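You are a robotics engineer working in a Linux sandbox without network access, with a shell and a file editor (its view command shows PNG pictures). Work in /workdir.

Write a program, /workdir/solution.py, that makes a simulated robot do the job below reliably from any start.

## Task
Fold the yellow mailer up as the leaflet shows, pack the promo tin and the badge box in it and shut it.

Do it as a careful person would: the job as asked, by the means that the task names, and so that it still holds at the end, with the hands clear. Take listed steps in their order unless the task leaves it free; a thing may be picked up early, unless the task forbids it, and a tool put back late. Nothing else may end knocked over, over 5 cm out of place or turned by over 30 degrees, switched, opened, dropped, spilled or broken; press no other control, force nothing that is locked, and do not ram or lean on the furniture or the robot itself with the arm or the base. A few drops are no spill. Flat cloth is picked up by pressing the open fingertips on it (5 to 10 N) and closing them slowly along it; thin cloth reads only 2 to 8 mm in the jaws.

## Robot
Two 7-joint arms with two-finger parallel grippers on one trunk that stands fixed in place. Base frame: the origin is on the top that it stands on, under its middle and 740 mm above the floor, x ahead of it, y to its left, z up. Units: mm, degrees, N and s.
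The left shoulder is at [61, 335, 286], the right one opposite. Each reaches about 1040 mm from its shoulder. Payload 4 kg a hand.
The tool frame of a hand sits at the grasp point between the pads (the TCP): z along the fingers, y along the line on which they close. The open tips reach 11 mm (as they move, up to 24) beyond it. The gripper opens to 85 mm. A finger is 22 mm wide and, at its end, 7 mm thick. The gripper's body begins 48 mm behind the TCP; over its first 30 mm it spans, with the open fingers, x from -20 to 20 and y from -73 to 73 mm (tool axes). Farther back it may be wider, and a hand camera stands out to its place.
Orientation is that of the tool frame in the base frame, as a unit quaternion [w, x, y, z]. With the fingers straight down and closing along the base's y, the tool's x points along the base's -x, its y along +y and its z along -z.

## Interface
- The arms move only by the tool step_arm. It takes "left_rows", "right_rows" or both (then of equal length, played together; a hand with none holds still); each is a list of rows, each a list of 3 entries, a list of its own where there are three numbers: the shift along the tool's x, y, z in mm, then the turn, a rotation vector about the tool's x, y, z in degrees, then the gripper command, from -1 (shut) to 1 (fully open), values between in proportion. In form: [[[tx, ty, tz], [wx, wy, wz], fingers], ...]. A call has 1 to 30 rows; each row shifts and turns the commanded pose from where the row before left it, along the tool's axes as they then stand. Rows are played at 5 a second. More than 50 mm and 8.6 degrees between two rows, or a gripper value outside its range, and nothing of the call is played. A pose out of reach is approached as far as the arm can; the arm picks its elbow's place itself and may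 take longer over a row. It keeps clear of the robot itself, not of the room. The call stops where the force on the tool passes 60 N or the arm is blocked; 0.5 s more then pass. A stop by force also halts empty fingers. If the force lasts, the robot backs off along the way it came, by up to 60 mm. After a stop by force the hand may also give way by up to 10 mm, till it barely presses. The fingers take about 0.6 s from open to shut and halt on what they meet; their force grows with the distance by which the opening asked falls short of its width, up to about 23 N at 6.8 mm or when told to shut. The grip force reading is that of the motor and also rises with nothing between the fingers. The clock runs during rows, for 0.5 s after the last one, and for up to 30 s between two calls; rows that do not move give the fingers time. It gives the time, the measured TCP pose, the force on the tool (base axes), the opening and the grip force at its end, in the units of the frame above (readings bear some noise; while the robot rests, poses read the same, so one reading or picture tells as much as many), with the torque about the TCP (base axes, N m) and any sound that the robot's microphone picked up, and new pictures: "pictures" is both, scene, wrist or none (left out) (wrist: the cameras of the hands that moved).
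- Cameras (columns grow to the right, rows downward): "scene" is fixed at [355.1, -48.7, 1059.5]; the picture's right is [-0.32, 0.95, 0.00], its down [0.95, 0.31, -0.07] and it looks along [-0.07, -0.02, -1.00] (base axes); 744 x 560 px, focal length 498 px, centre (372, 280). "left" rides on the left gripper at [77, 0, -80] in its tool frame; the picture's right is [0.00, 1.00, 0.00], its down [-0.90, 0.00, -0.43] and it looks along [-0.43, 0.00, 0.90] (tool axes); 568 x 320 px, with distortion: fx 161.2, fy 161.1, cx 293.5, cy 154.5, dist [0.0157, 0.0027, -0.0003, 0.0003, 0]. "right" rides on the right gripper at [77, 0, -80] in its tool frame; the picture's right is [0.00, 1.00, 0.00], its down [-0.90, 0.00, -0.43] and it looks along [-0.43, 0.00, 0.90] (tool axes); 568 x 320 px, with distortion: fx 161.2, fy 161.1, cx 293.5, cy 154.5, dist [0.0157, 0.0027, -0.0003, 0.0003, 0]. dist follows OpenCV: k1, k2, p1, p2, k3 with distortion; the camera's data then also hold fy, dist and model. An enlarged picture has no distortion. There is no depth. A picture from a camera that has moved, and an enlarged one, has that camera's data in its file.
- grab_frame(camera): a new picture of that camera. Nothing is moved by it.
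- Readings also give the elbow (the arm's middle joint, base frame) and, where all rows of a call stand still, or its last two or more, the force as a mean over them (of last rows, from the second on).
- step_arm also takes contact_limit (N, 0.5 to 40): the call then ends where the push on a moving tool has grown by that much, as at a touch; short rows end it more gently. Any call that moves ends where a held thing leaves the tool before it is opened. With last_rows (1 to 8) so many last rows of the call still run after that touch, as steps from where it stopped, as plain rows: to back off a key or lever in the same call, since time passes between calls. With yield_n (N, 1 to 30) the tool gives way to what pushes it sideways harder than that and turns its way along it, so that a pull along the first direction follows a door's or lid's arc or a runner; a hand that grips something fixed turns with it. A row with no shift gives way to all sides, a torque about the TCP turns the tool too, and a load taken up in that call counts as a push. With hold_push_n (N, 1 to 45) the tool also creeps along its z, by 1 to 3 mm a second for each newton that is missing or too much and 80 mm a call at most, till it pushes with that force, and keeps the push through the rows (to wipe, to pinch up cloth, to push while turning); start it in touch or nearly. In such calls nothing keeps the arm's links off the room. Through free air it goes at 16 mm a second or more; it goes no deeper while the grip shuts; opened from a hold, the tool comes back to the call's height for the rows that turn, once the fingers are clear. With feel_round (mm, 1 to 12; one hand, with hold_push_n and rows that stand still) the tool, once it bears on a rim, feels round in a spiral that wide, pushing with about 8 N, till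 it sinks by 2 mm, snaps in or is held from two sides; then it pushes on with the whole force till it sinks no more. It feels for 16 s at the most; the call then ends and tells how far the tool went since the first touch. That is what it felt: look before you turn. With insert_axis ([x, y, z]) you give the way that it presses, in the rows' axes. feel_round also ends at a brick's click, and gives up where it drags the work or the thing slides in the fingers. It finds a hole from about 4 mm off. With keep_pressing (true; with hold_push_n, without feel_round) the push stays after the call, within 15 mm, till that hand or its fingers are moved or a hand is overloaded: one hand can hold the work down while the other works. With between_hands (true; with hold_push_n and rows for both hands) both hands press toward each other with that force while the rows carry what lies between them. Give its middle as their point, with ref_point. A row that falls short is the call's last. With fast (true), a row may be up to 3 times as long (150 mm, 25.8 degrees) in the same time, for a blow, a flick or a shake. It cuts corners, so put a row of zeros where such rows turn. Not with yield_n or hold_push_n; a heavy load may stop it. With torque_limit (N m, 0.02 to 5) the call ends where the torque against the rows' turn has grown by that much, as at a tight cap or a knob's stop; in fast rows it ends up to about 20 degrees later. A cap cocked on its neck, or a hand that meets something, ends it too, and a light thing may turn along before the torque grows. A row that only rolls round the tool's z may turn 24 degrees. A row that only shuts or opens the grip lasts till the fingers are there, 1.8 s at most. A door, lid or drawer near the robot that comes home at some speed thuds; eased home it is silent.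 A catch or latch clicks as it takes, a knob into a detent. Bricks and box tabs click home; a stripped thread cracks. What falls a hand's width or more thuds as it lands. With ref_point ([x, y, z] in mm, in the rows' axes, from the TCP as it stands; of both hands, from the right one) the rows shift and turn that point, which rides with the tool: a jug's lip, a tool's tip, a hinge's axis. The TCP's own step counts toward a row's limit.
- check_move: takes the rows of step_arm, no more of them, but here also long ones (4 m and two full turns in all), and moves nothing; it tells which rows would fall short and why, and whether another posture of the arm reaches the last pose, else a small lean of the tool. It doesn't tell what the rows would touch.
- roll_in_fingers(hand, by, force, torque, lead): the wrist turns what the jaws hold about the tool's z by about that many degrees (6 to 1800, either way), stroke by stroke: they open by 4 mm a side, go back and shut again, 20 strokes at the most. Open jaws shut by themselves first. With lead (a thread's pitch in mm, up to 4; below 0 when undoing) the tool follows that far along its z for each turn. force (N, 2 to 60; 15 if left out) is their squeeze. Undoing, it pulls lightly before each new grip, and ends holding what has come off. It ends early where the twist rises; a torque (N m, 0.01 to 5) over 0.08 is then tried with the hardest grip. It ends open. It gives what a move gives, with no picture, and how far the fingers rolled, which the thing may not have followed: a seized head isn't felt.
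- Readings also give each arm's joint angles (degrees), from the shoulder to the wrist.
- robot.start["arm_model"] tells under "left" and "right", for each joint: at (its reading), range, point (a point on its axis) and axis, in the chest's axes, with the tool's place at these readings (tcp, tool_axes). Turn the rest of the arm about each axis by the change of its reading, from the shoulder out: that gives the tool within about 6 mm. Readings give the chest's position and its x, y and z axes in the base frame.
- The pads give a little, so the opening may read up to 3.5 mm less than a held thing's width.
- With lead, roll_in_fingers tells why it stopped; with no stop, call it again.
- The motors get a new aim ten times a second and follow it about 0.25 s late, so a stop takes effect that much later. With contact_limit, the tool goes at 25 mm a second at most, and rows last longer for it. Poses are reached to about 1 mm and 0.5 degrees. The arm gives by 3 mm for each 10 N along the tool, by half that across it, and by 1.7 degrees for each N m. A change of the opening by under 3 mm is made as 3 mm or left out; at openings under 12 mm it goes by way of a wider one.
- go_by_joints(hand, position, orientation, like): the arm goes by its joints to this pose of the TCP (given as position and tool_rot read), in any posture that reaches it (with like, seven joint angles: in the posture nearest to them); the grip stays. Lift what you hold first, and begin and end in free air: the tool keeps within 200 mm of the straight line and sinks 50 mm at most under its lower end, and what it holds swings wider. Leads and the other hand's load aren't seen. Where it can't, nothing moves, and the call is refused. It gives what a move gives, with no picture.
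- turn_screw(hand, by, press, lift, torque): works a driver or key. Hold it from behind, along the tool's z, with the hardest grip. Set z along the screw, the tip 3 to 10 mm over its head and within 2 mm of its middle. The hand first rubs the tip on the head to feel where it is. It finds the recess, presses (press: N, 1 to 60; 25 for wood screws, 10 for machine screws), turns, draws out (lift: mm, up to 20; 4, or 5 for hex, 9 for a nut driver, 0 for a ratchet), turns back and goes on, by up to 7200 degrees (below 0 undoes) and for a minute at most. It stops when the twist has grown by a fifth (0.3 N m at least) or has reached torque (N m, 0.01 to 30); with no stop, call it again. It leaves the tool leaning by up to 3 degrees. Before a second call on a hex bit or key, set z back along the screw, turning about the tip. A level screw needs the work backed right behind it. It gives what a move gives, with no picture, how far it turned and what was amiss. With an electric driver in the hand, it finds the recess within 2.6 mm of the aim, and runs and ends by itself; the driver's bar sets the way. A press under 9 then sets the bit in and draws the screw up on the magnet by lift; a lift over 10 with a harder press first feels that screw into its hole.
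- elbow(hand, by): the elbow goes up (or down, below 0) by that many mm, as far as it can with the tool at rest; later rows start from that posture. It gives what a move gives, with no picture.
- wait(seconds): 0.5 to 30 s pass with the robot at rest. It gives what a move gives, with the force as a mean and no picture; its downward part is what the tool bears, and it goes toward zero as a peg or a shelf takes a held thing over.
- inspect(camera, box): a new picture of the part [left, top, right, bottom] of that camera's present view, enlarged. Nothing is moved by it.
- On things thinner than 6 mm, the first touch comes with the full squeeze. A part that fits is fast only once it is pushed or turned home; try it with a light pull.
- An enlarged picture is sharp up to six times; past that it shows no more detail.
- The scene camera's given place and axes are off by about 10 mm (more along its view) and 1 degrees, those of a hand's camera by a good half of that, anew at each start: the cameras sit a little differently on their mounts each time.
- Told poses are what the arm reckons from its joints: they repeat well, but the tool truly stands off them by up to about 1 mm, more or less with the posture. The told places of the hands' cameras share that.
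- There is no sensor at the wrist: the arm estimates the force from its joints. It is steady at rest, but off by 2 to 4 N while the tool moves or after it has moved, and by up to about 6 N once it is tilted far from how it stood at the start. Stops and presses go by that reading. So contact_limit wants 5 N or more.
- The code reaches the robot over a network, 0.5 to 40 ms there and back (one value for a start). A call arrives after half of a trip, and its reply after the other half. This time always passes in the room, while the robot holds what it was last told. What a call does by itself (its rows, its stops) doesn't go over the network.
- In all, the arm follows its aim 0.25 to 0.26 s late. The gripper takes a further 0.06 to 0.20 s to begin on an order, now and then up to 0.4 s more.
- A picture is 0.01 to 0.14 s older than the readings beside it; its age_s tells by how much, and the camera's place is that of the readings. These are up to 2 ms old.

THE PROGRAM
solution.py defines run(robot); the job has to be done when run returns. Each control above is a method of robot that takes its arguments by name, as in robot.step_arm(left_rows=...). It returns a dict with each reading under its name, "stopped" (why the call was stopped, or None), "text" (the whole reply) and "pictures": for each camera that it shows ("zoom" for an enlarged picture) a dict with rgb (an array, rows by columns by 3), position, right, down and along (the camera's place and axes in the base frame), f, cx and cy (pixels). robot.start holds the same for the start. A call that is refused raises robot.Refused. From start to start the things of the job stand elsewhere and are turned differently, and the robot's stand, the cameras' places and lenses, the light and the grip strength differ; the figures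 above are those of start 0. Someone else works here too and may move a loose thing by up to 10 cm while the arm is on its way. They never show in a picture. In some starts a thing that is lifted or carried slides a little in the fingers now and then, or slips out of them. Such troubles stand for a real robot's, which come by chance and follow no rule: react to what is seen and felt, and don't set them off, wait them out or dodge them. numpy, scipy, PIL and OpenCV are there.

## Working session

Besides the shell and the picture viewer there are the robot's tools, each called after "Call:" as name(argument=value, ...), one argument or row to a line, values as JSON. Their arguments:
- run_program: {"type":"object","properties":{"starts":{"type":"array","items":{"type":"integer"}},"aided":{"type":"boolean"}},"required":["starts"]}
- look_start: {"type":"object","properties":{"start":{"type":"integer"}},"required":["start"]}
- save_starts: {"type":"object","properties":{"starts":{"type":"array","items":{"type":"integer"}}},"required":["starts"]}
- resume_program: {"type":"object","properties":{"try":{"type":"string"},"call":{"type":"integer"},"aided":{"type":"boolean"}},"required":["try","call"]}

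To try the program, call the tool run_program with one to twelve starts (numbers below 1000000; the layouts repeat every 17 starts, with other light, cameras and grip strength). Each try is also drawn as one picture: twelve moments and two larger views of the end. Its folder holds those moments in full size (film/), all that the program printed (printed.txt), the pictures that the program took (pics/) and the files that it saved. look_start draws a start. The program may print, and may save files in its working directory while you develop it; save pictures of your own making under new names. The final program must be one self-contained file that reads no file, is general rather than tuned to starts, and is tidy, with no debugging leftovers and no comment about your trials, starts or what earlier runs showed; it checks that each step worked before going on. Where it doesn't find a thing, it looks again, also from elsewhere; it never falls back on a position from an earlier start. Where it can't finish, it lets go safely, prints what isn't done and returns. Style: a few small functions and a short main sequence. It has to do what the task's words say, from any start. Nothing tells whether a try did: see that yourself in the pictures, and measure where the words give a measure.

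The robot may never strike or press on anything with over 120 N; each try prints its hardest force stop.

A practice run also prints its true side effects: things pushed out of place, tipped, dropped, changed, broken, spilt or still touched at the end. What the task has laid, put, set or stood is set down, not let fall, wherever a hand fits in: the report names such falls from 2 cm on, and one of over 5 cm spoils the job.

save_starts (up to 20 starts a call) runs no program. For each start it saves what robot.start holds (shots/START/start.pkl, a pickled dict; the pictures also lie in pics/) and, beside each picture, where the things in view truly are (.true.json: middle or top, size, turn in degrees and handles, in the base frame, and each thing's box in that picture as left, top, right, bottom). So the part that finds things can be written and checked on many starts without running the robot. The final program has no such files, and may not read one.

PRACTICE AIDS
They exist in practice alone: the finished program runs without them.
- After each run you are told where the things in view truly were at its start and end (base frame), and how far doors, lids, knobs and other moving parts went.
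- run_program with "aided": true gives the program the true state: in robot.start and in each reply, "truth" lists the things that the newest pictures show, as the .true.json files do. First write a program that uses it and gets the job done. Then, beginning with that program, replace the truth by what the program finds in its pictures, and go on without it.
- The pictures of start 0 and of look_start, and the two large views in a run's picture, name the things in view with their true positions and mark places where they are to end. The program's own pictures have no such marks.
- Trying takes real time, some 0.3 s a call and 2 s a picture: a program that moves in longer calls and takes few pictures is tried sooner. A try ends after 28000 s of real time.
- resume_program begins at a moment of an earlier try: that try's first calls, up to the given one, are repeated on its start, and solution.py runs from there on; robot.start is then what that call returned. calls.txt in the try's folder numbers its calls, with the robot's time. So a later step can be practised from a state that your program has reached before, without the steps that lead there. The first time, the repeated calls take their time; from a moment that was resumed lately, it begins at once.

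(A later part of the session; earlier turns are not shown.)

```bash
cd /workdir && wc -l src/*.py && ls runs | tail -20
```

```text
  266 src/a_arms.py
  144 src/b_look.py
   36 src/b_plan.py
  244 src/b_see.py
  332 src/c_steps.py
  208 src/d_job.py
    3 src/exp.py
  102 src/z_dev.py
 1335 total
058_start27
058_start29
058_start31
058_start33
058_start47
059_start20
060_start20
061_start19
061_start27
061_start37
061_start40
061_start44
062_start27
062_start37
062_start51
062_start52
062_start59
062_start60
062_start62
062_start66
```

```bash
cd /workdir && cat src/a_arms.py src/b_look.py
```

```text
"""Fold the yellow mailer, pack the promo tin and the badge box in it, and shut it.

Places on the mailer are given in its own frame: the origin is under the middle of its floor, x points from the
lid to the front wall, z up. Each step is written for a hand on the +y side; the other hand mirrors it.
"""
import copy
import re
from contextlib import suppress

import cv2
import numpy as np
from scipy.spatial.transform import Rotation

X, Y, Z = np.eye(3)
TIP = 24.0         # shut fingertips beyond the TCP
WRIST = 333.5      # wrist joint behind the shut fingertips
UPPER_ARM = 420.0
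BASE = (0, 0, 0)   # the robot's own frame, as a pose


class Trouble(Exception):
    """A step could not be done."""


def sind(a):
    return np.sin(np.radians(a))


def cosd(a):
    return np.cos(np.radians(a))


def bearing(vector):
    return np.degrees(np.arctan2(vector[1], vector[0]))


def off_heading(heading, other, period=360):
    return (heading - other + period / 2) % period - period / 2


def turn(axis, degrees=1):
    return Rotation.from_rotvec(np.multiply(axis, degrees), degrees=True).as_matrix()


def frame(pose):
    """Axes and origin of a thing that stands at pose = (x, y, heading)."""
    return turn(Z, pose[2]), np.array([pose[0], pose[1], 0.0])


# ---------------------------------------------------------------- hands
# A hand's stance is (fingertip x, y, z, heading of its camera side, lean of the wrist toward x, toward y).

def tool_axes(stance):
    return turn([-stance[5], stance[4], 0]) @ turn(Z, stance[3]) @ np.diag([1.0, -1.0, -1.0])


def shank(lean):
    """Direction from the fingertips to the wrist."""
    return turn([-lean[1], lean[0], 0]) @ Z


def finger_corner(width, finger):
    """End of one pad (finger = 1 or -1), or the point between the two (0), in the tool frame."""
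    return np.array([0, finger * width / 2, TIP - 57.15 + np.sqrt(57.15 ** 2 - (width / 2 - 6) ** 2)])


class Hand:
    def __init__(self, bot, name, sign):
        self.bot, self.name, self.sign = bot, name, sign
        self.side = sign  # the side of the mailer's frame that this hand works on
        self.shoulder = np.array([61, 335 * sign, 286.0])
        self.width = 85 if self.read('width') > 80 else self.read('width') * (self.read('width') > 6)
        self.aim = self.told = self.measured()
        self.mount = np.zeros(6)  # how far its camera sits off the told place
        self.spot = None  # where it holds the mailer down
        self.load, self.trail = None, []  # the item that it carries, and its way since the grasp

    def read(self, key):
        return np.array(self.bot.readings[f'{self.name}_{key}'], float)

    def view(self):
        picture = self.bot.robot.grab_frame(camera=self.name)['pictures'][self.name]
        view = View(picture, self.mount, self.read('width'))
        view.hide(self.bot.other(self).bulk())
        return view

    def bulk(self):
        """Rings of points round the gripper, from its fingertips to the wrist."""
        stance, gap = self.measured(), self.read('width') / 2
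        sections = ((0, 0, 14, gap + 12), (50, 0, 24, gap + 36), (95, 25, 75, 75), (150, 25, 75, 65),
                    (WRIST, 0, 55, 55))
        rings = [[(ahead + x * cosd(a), y * sind(a), -back) for a in range(0, 360, 30)]
                 for back, ahead, x, y in sections]
        return stance[:3] + rings @ tool_axes(stance).T

    def unwrap(self, heading):
        """The same heading within the range of the wrist."""
        return off_heading(heading, -62 * self.sign) - 62 * self.sign

    def stance(self, tip, axes):
        up = -axes[:, 2]
        lean = up[:2] * np.degrees(np.arccos(np.clip(up[2], -1, 1))) / max(np.hypot(*up[:2]), 1e-9)
        ahead = turn([lean[1], -lean[0], 0]) @ axes[:, 0]
        return np.array([*tip, self.unwrap(bearing(ahead)), *lean])

    def measured(self):
        axes = Rotation.from_quat(np.roll(self.read('tool_rot'), -1)).as_matrix()
        return self.stance(self.read('position') + TIP * axes[:, 2], axes)

    def reachable(self, stance):
        """The stance, leaning so that the arm neither stretches or folds too far nor throws its elbow back."""
        stance = stance.copy()
        for _ in range(150):
            gap = self.wrist(stance)
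            stretched = np.linalg.norm(gap) > 705
            if not stretched and np.linalg.norm(gap) > 258 and np.linalg.norm(gap - UPPER_ARM * Z) > 360:
                break
            stance[4:] += (-0.5 if stretched else 0.5) * gap[:2] / np.hypot(*gap[:2])
        return stance

    def wrist(self, stance):
        """The wrist's place, from the shoulder."""
        return stance[:3] + WRIST * shank(stance[4:]) - self.shoulder

    def axes(self, on=None):
        """This hand's (perhaps mirrored) axes on the mailer, or the plain axes of the pose `on`."""
        if on is not None:
            return frame(on)
        axes, origin = frame(self.bot.mailer.pose)
        return axes * [1, self.side, 1], origin

    def at(self, x, y, z, yaw=0, lean=(0, 0), width=0, finger=0, rows=1, on=None):
        """A waypoint that puts the fingertips, or one pad's end, at (x, y, z)."""
        axes, origin = self.axes(on)
        ahead = axes @ [cosd(yaw), sind(yaw), 0]
        heading = self.unwrap(bearing(ahead))
        stance = np.array([*(origin + axes @ [x, y, z]), heading, *(axes[:2, :2] @ lean)])
        stance[:3] += tool_axes(stance) @ (TIP * Z - finger_corner(width, finger * np.linalg.det(axes)))
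        return stance, width, rows

    def by(self, dx=0, dy=0, dz=0, width=None, rows=1):
        """A waypoint that is shifted from the present aim."""
        shift = self.axes()[0] @ [dx, dy, dz]
        return self.aim + [*shift, 0, 0, 0], self.width if width is None else width, rows

    def up_to(self, z):
        return self.by(dz=max(0, z - self.aim[2]))

    def local(self, point):
        """A point of the base frame in this hand's axes on the mailer."""
        axes, origin = self.axes()
        return (point - origin) @ axes

    def aimed(self, finger):
        """Where a pad's end is told to be, on the mailer."""
        corner = finger_corner(self.width, finger * self.side) - TIP * Z
        return self.local(self.aim[:3] + tool_axes(self.aim) @ corner)

    def track(self, waypoints, step):
        """The (stance, width) of each row through the waypoints, at most `step` mm apart."""
        track, last = [], self.aim
        for stance, width, rows in waypoints:
            while True:
                way = [self.reachable(between) for between in np.linspace(last, stance, rows + 1)]
                strides = np.linalg.norm(np.diff(way, axis=0).reshape(-1, 2, 3), axis=2) / [step, 6]
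                if strides.max() < 1.001:
                    break
                rows = int(np.ceil(rows * strides.max() - 0.001))
            track += [(between, width) for between in way[1:]]
            last = stance
        return track

    def go(self, *waypoints, step=30):
        """Move through the waypoints, and go on from where the hand stands if a call ends early."""
        track, setbacks = self.track(waypoints, step), 0
        self.trail += [stance for stance, _ in track]
        while track:
            done = self.bot.play(self, track[:30])
            if done == len(track[:30]):
                track = track[done:]
            elif (setbacks := setbacks + 1) < 6:
                track = self.track([(*row, 1) for row in track[done:]], step)
            else:
                raise Trouble(f'the {self.name} hand does not get on')

    def rows(self, track):
        """The rows of step_arm that follow a list of (stance, width)."""
        rows = []
        for stance, width in track:
            old, new = tool_axes(self.told), tool_axes(stance)
            shift = old.T @ (stance[:3] - TIP * new[:, 2] - self.told[:3] + TIP * old[:, 2])
            twist = Rotation.from_matrix(old.T @ new).as_rotvec(degrees=True)
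            rows.append([shift.tolist(), twist.tolist(), min(1.0, width / 42.5 - 1)])
            self.aim = self.told = stance
            self.width = width
        return rows

    def bear(self, direction, force, give=0.3, most=25):
        """Feel along the direction till the push has grown by `force`; False if nothing is met within `most` mm."""
        direction, start, gone = np.array(direction, float), self.read('wrist_force'), 0
        while True:
            felt = self.axes()[0].T @ (self.read('wrist_force') - start)
            push = -felt @ direction
            if push > force - max(1, 0.08 * force):
                return True
            if gone >= most:
                return False
            advance = min(max((force - push) * give, 0.6), most - gone + 0.01)
            sideways = (felt + push * direction) * [0.3, 0.3, 0] * (push > 5)
            self.go(self.by(*(advance * direction + sideways), rows=2), step=4)
            gone += advance

    def press(self, force):
        if not self.bear(-Z, force, most=25 + 0.5 * force):
            raise Trouble(f'the {self.name} hand found nothing to press on')

    def home(self):
        """Go to a posture from which the wrist can turn both ways."""
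        stance = self.at(420, 260 * self.sign, 250, on=BASE)[0]
        orientation = np.roll(Rotation.from_matrix(tool_axes(stance)).as_quat(), 1)
        with suppress(self.bot.robot.Refused):
            self.bot.readings.update(self.bot.robot.go_by_joints(
                hand=self.name, position=(stance[:3] + TIP * Z).tolist(), orientation=orientation.tolist(),
                like=[0, 20, -20, 88, 8, 75, -20]))
            self.aim = self.told = self.measured()


class Bot:
    def __init__(self, robot):
        self.robot, self.readings = robot, dict(robot.start)
        self.hands = [Hand(self, 'left', 1), Hand(self, 'right', -1)]
        self.mailer, self.items = Mailer(), things_to_pack()
        self.table_end, self.first_sight = None, []
        self.clicks = self.retries = 0

    def other(self, hand):
        return self.hands[hand is self.hands[0]]

    def play(self, hand, track):
        """Play one call and return the number of rows that are done.

        A stop resets both arms' commands to where they stand, so the other hand renews its press in the next call.
        """
        rows, other = {hand.name + '_rows': hand.rows(track)}, self.other(hand)
        if other.told is not other.aim:
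            rows[other.name + '_rows'] = other.rows([(other.aim, other.width)] * len(track))
        try:
            reply = self.robot.step_arm(**rows)
        except self.robot.Refused as refusal:
            reply = dict(text='', stopped=str(refusal))
        self.readings.update(reply)
        self.clicks += reply['text'].count('click')
        short = re.search(r'out of reach.*?row (\d+)', reply['text'])
        if not reply['stopped'] and not short:
            return len(track)
        hand.aim = hand.told = hand.measured()
        if not reply['stopped']:
            with suppress(self.robot.Refused):
                self.readings.update(self.robot.elbow(hand=hand.name, by=-60 if hand.read('elbow')[2] > 350 else 80))
            return int(short[1]) - 1
        other.told = other.measured()
        if 'held thing left' in reply['stopped']:
            done = int(re.search(r'row (\d+)', reply['stopped'])[1]) - 1
            if track[done][1] > 0:  # the open fingers only brushed the card
                return done
        raise Trouble(f'the {hand.name} hand was {reply["stopped"]}')


# ---------------------------------------------------------------- looking and holding

SPOTS = {  # where shut fingers hold the mailer down: their way there, heading, lean and force
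    'blank': ([(-30, 15, 150), (-30, 15, 25), (-30, 15, 8)], 170, (0, 5), 42),
    'front corner': ([(33, 70, 150), (33, 70, 25), (33, 70, 8)], 0, (15, 0), 30),
    'between ears': ([(0, 62, 150), (0, 62, 25), (0, 62, 8)], 0, (0, 9), 28),
    'floor': ([(0, 45, 150), (0, 45, 25), (0, 45, 8)], 0, (0, 5), 28),
    'wall top': ([(6, 89, 110), (6, 89, 85), (6, 89, 72)], 0, (3, 0), 35),
    'between items': ([(45, 60, 150), (45, 0, 100), (38, 0, 78), (20, 0, 40), (16, 0, 26)], 0, (15, 10), 35),
    'rim': ([(5, 170, 122), (5, 120, 100), (5, 89, 92), (5, 89, 81)], -90, (0, 85), 25)}


def park(hand):
    """Up and out to the hand's own side, from where its camera sees the mailer."""
    place = hand.at(-20, 220, 200)
    if hand.side == hand.sign:  # the blank is not turned yet
        place = hand.at(370, hand.bot.mailer.pose[1] + 280 * hand.sign, 190, on=BASE)
    hand.go(hand.up_to(170), place)
    swing, tilt = hand.read('joint angles')[:2]
    if abs(swing) > 110 or tilt < 0:  # the elbow has gone over the top
        hand.home()
        hand.go(place)


def release(hand):
    if hand.spot:
        (way, yaw, lean, _), hand.spot = SPOTS[hand.spot], None
        hand.go(hand.at(*way[-1], yaw, lean, rows=3), *[hand.at(*point, yaw, lean) for point in way[-2::-1]])
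        park(hand)


def hold(hand, spot):
    """Hold the mailer down with this hand alone, and see with the other one that it is still in its place."""
    if hand.spot != spot:
        bot, (way, yaw, lean, force) = hand.bot, SPOTS[spot]
        for each in bot.hands:
            release(each)
        hand.spot = spot
        hand.go(*[hand.at(*point, yaw, lean) for point in way[:-1]], hand.at(*way[-1], yaw, lean, rows=3))
        hand.press(force)
        if look(bot.other(hand)) > 12 or not hand.spot:
            raise Trouble('the mailer has moved')


def let_go(bot):
    """Set down what is carried and draw both hands back."""
    for hand in sorted(bot.hands, key=lambda hand: bool(hand.spot)):
        for _ in range(2):
            try:
                if hand.load:
                    put_back(hand)
                elif hand.spot:
                    release(hand)
                elif np.linalg.norm(hand.aim[:2] - bot.mailer.pose[:2]) < 200 or hand.aim[2] < 100:
                    opened = max(hand.width, hand.read('width') + 25)
                    hand.go(hand.by(width=min(85, opened), rows=4))
                    hand.go((hand.aim + [*(90 * shank(hand.aim[4:])), 0, 0, 0], hand.width, 1), step=12)
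                park(hand)
                break
            except Trouble:
                continue


def overview(hand, z):
    """Pictures of the whole table, with the camera turned three ways."""
    views = []
    for x, y, heading in ((260, 30, -90), (285, 0, 0), (250, 250, 90)):
        hand.go(hand.at(x, y * hand.sign - 40, z, heading * hand.sign, on=BASE))
        views.append(hand.view())
    return views


def find_anywhere(thing, views):
    """Search the whole table for a thing; returns how well it matches."""
    if thing.name == 'mailer':
        grids = [(range(100, 441, 20), range(-260, 261, 20), range(a, a + 60, 6)) for a in range(-180, 180, 60)]
    else:
        grids = [(range(-20, 461, 10), range(y, y + 310, 10), range(0, 180, 20)) for y in (-450, -150, 150)]
    return best_fit(thing, views, [search(thing, views, *grid) for grid in grids])


def follow(thing, views, headings, least=0.5):
    """Find a thing again at its last place, or else near it; False if it isn't there."""
    last, shape = thing.pose.copy(), dict(thing.shape)
    if fit(thing, views) > 0.7:
        return True
    thing.pose, thing.shape = last, dict(shape)
    near = search(thing, views, *(last[:2, None] + np.arange(-120, 121, 8)), last[2] + np.array(headings))
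    if best_fit(thing, views, [last, near]) > least:
        return True
    thing.pose, thing.shape = last, shape
    return False


def follow_folds(mailer, views, expected, creases, least):
    """Find the mailer again, with the creases at any angle; False if it isn't there."""
    for _ in range(2):
        last, mailer.shape = mailer.pose, dict(expected)
        for crease in [*creases] * 2:
            sweep(mailer, views, crease)
        if not follow(mailer, views, range(-36, 37, 6), least):
            return False
        if not creases or np.linalg.norm(mailer.pose - last) < 6:
            break
    return True


def look_round(hand, thing):
    """With both hands free, search for a thing from high above."""
    let_go(hand.bot)
    hand.go(hand.up_to(310))
    heading, share = thing.pose[2], find_anywhere(thing, overview(hand, 310))
    thing.pose[2] = heading + off_heading(thing.pose[2], heading)
    park(hand)
    if share < 0.4:
        raise Trouble(f'the {thing.name} is nowhere to be seen')


def look(hand, creases=None):
    """Measure the mailer anew, with the creases that should now have the given angles. Returns how far it has moved."""
    mailer, creases = hand.bot.mailer, creases or {}
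    last, expected = mailer.pose.copy(), {**mailer.shape, **creases, 'floor': 0}
    mailer.loose |= set(creases)
    for lost in (False, True):
        if lost:
            mailer.shape = dict(expected)
            look_round(hand, mailer)
        views = [hand.view()]
        for tipped, least in ((0, 0.55), (43, 0.55), (0, 0.4)):  # the lid's weight can tip it back till it is held down
            if follow_folds(mailer, views, {**expected, 'floor': tipped}, creases, least):
                return np.linalg.norm(mailer.pose[:2] - last[:2])
    raise Trouble('the mailer does not look as it should')


def look_at(hand, item):
    """Measure an item on the table anew. Returns how far it has moved."""
    last = item.pose.copy()
    item.shape, item.loose = dict(height=0.0, pitch=0.0), set()
    if not follow(item, [hand.view()], range(-90, 90, 10)):
        look_round(hand, item)
        return np.inf
    return np.linalg.norm(item.pose[:2] - last[:2]) + 0.5 * abs(off_heading(item.pose[2], last[2], 180))
```

```bash
cd /workdir && cat src/d_job.py
```

```text
# ---------------------------------------------------------------- the job

def insist(bot, act, check, tries=5):
    """Act till the check is passed; after trouble both hands draw back first."""
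    reason = 'it did not take'
    for bot.retries in range(tries):
        try:
            act()
        except Trouble as trouble:
            reason = trouble
            let_go(bot)
        if check():
            return
    raise Trouble(reason)


def fold(hand, spot, motion, creases, least):
    """Work a motion while the other hand holds at `spot`, till the first of the creases stays at `least` degrees."""
    def act():
        hold(hand.bot.other(hand), spot)
        motion(hand)
        park(hand)

    def check():
        look(hand, creases)
        return hand.bot.mailer.shape[next(iter(creases))] >= least
    insist(hand.bot, act, check)


def survey(bot):
    """Find the things and the table's edge, and learn from the blank how the cameras truly sit."""
    views = []
    for hand in bot.hands:
        hand.home()
    for z in (240, 310):
        for hand in bot.hands:
            views += overview(hand, z)
            park(hand)
        if find_anywhere(bot.mailer, views) > 0.15 and fit(bot.mailer, views, [hand.mount for hand in bot.hands]) > 0.6:
            break
        for hand in bot.hands:
            hand.mount[:] = 0
    else:
        raise Trouble('the mailer is nowhere to be seen')
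    bot.first_sight = [(view, copy.deepcopy(bot.mailer)) for view in views]
    bot.table_end = table_edge(views[1::3])
    for hand, item in zip(bot.hands, bot.items):
        if find_anywhere(item, views) < 0.4:
            look_round(hand, item)


def fold_front_and_back(bot):
    """Fold the front wall, turn the blank by it till the lid hangs over the table's edge, and fold the back wall."""
    mailer, sense = bot.mailer, 1 if bot.mailer.pose[2] > 0 else -1
    other, hand = bot.hands[::sense]
    x_end = min(325, bot.table_end - 88)

    def turn_blank():
        release(other)
        other.go(other.at(330, 330 * other.sign, 250, -150 * other.sign, on=BASE))
        look(hand)
        drag(hand, plan_turn(mailer.pose, sense, x_end, bot.items))
        face_robot(True)
        for each in (hand, other):
            park(each)

    def face_robot(turned):
        for each in bot.hands:
            each.side = -each.sign if turned else each.sign

    def is_turned():
        look(hand)
        face_robot(abs(off_heading(mailer.pose[2], 180)) < 12 and abs(mailer.pose[0] - x_end) < 30)
        return hand.side != hand.sign
    fold(hand, 'blank', fold_front_wall, {'front wall': 55}, 38)
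    insist(bot, turn_blank, is_turned)
    fit(mailer, [each.view() for each in bot.hands], [each.mount for each in bot.hands], bot.first_sight)
    fold(bot.hands[1], 'front corner', fold_back_wall, {'back wall': 47}, 32)


def fold_ears(bot):
    for hand, spot in zip(bot.hands[::-1], ('front corner', 'between ears')):
        for end, ear in ((-1, 'back ear'), (1, 'front ear')):
            fold(hand, spot, lambda hand: fold_ear(hand, end), {(ear, hand.side): 85}, 60)


def raise_sides(bot):
    for hand, spot in zip(bot.hands, ('between ears', 'floor')):
        fold(hand, spot, raise_side, {('outer wall', hand.side): 48, ('inner wall', hand.side): 20}, 28)


def lock_side(hand, first):
    """Roll one side wall in. For the first, the other hand keeps the front and back walls upright."""
    bot, other = hand.bot, hand.bot.other(hand)
    outer, top, inner, *ears = [(panel, hand.side) for panel in
                                ('outer wall', 'wall top', 'inner wall', 'front ear', 'back ear')]
    walls = [outer, top, inner] + ['front wall', 'back wall'] * first

    def act():
        hold(other, 'floor' if first else 'wall top')
        if bot.mailer.shape[outer] < 32:
            raise_side(hand)
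        if first:
            brace_walls(hand, other)
            look(hand, {'back wall': 88, 'front wall': 88, 'lid': -1})
            if min(bot.mailer.shape['back wall'], bot.mailer.shape['front wall']) < 75:
                raise Trouble('the front and back walls do not stand up')
        clicks = bot.clicks + 2
        crease_top(hand)
        roll_side(hand)
        seat_tabs(hand, clicks)
        other.spot = None
        park(other)
        release(hand)

    def check():
        look(hand, dict.fromkeys(walls, 90))
        return min(bot.mailer.shape[outer], bot.mailer.shape[inner]) > 72
    insist(bot, act, check)
    bot.mailer.fix(walls + ears)


def lock_sides(bot):
    lock_side(bot.hands[1], True)
    lock_side(bot.hands[0], False)


def lies_in_tray(item, mailer, views):
    axes, origin = frame(mailer.pose)
    item.shape, item.loose = dict(height=3.0, pitch=0.0), set()
    guess = search(item, views, *(mailer.pose[:2, None] + np.arange(-70, 71, 5)), range(0, 180, 10))
    return any(best_fit(item, [view], [guess]) > 0.45
               and (abs((item.faces()[0] - origin) @ axes)[:, :2] < [61, 88]).all() for view in views)


def pack(bot, item):
    mailer = bot.mailer

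    def act():
        hand = bot.hands[int(item.pose[1] < mailer.pose[1])]
        lean = pick(hand, item)
        for _ in range(3):
            if lean > STEEPEST:
                turn_outward(hand, lean)
                lean = pick(hand, item)
        carry(hand, lean)
        look(bot.other(hand))
        if lean > STEEPEST or not hand.load:
            raise Trouble(f'the {item.name} cannot be brought to the tray')
        put_in(hand, lean, grasp_offset(hand, lean))
        park(hand)

    def is_packed():
        hand = bot.hands[int(item.pose[1] < mailer.pose[1])]
        look(hand)
        hand.go(hand.at(20, 30, 130))
        views = [each.view() for each in bot.hands]
        park(hand)
        return lies_in_tray(copy.deepcopy(item), mailer, [*views, hand.view()])
    insist(bot, act, is_packed, tries=12)


def fold_flaps(bot):
    left, right = bot.hands
    fold(right, 'between items', fold_tuck, {'tuck flap': 57}, 35)
    for hand in (right, left):
        fold(hand, 'between items', fold_wing, {('wing', hand.side): 92}, 70)


def shut(bot):
    left, right = bot.hands

    def act():
        hold(left, 'rim')
        lower_lid(right)
        park(right)
        release(left)

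    def is_shut():
        right.go(right.at(60, 220, 70, 180, (0, 30)))
        look(right, {'lid': 90, 'tuck flap': 89})
        park(right)
        return bot.mailer.shape['lid'] > 82 and bot.mailer.shape['tuck flap'] > 70
    insist(bot, act, is_shut)


def run(robot):
    bot = Bot(robot)
    tin, box = bot.items
    steps = [('find the things', survey),
             ('fold the front and back walls', fold_front_and_back),
             ('fold the ears', fold_ears),
             ('raise the side walls', raise_sides),
             ('roll the side walls in', lock_sides),
             ('pack the promo tin', lambda bot: pack(bot, tin)),
             ('pack the badge box', lambda bot: pack(bot, box)),
             ('fold the tuck flap and the wings', fold_flaps),
             ('shut the lid', shut)]
    for done, (_, step) in enumerate(steps):
        try:
            step(bot)
        except Trouble as trouble:
            let_go(bot)
            print(f'Stopped: {trouble}. Not done: ' + '; '.join(name for name, _ in steps[done:]) + '.')
            return
    print('The mailer is folded, packed and shut.')
```

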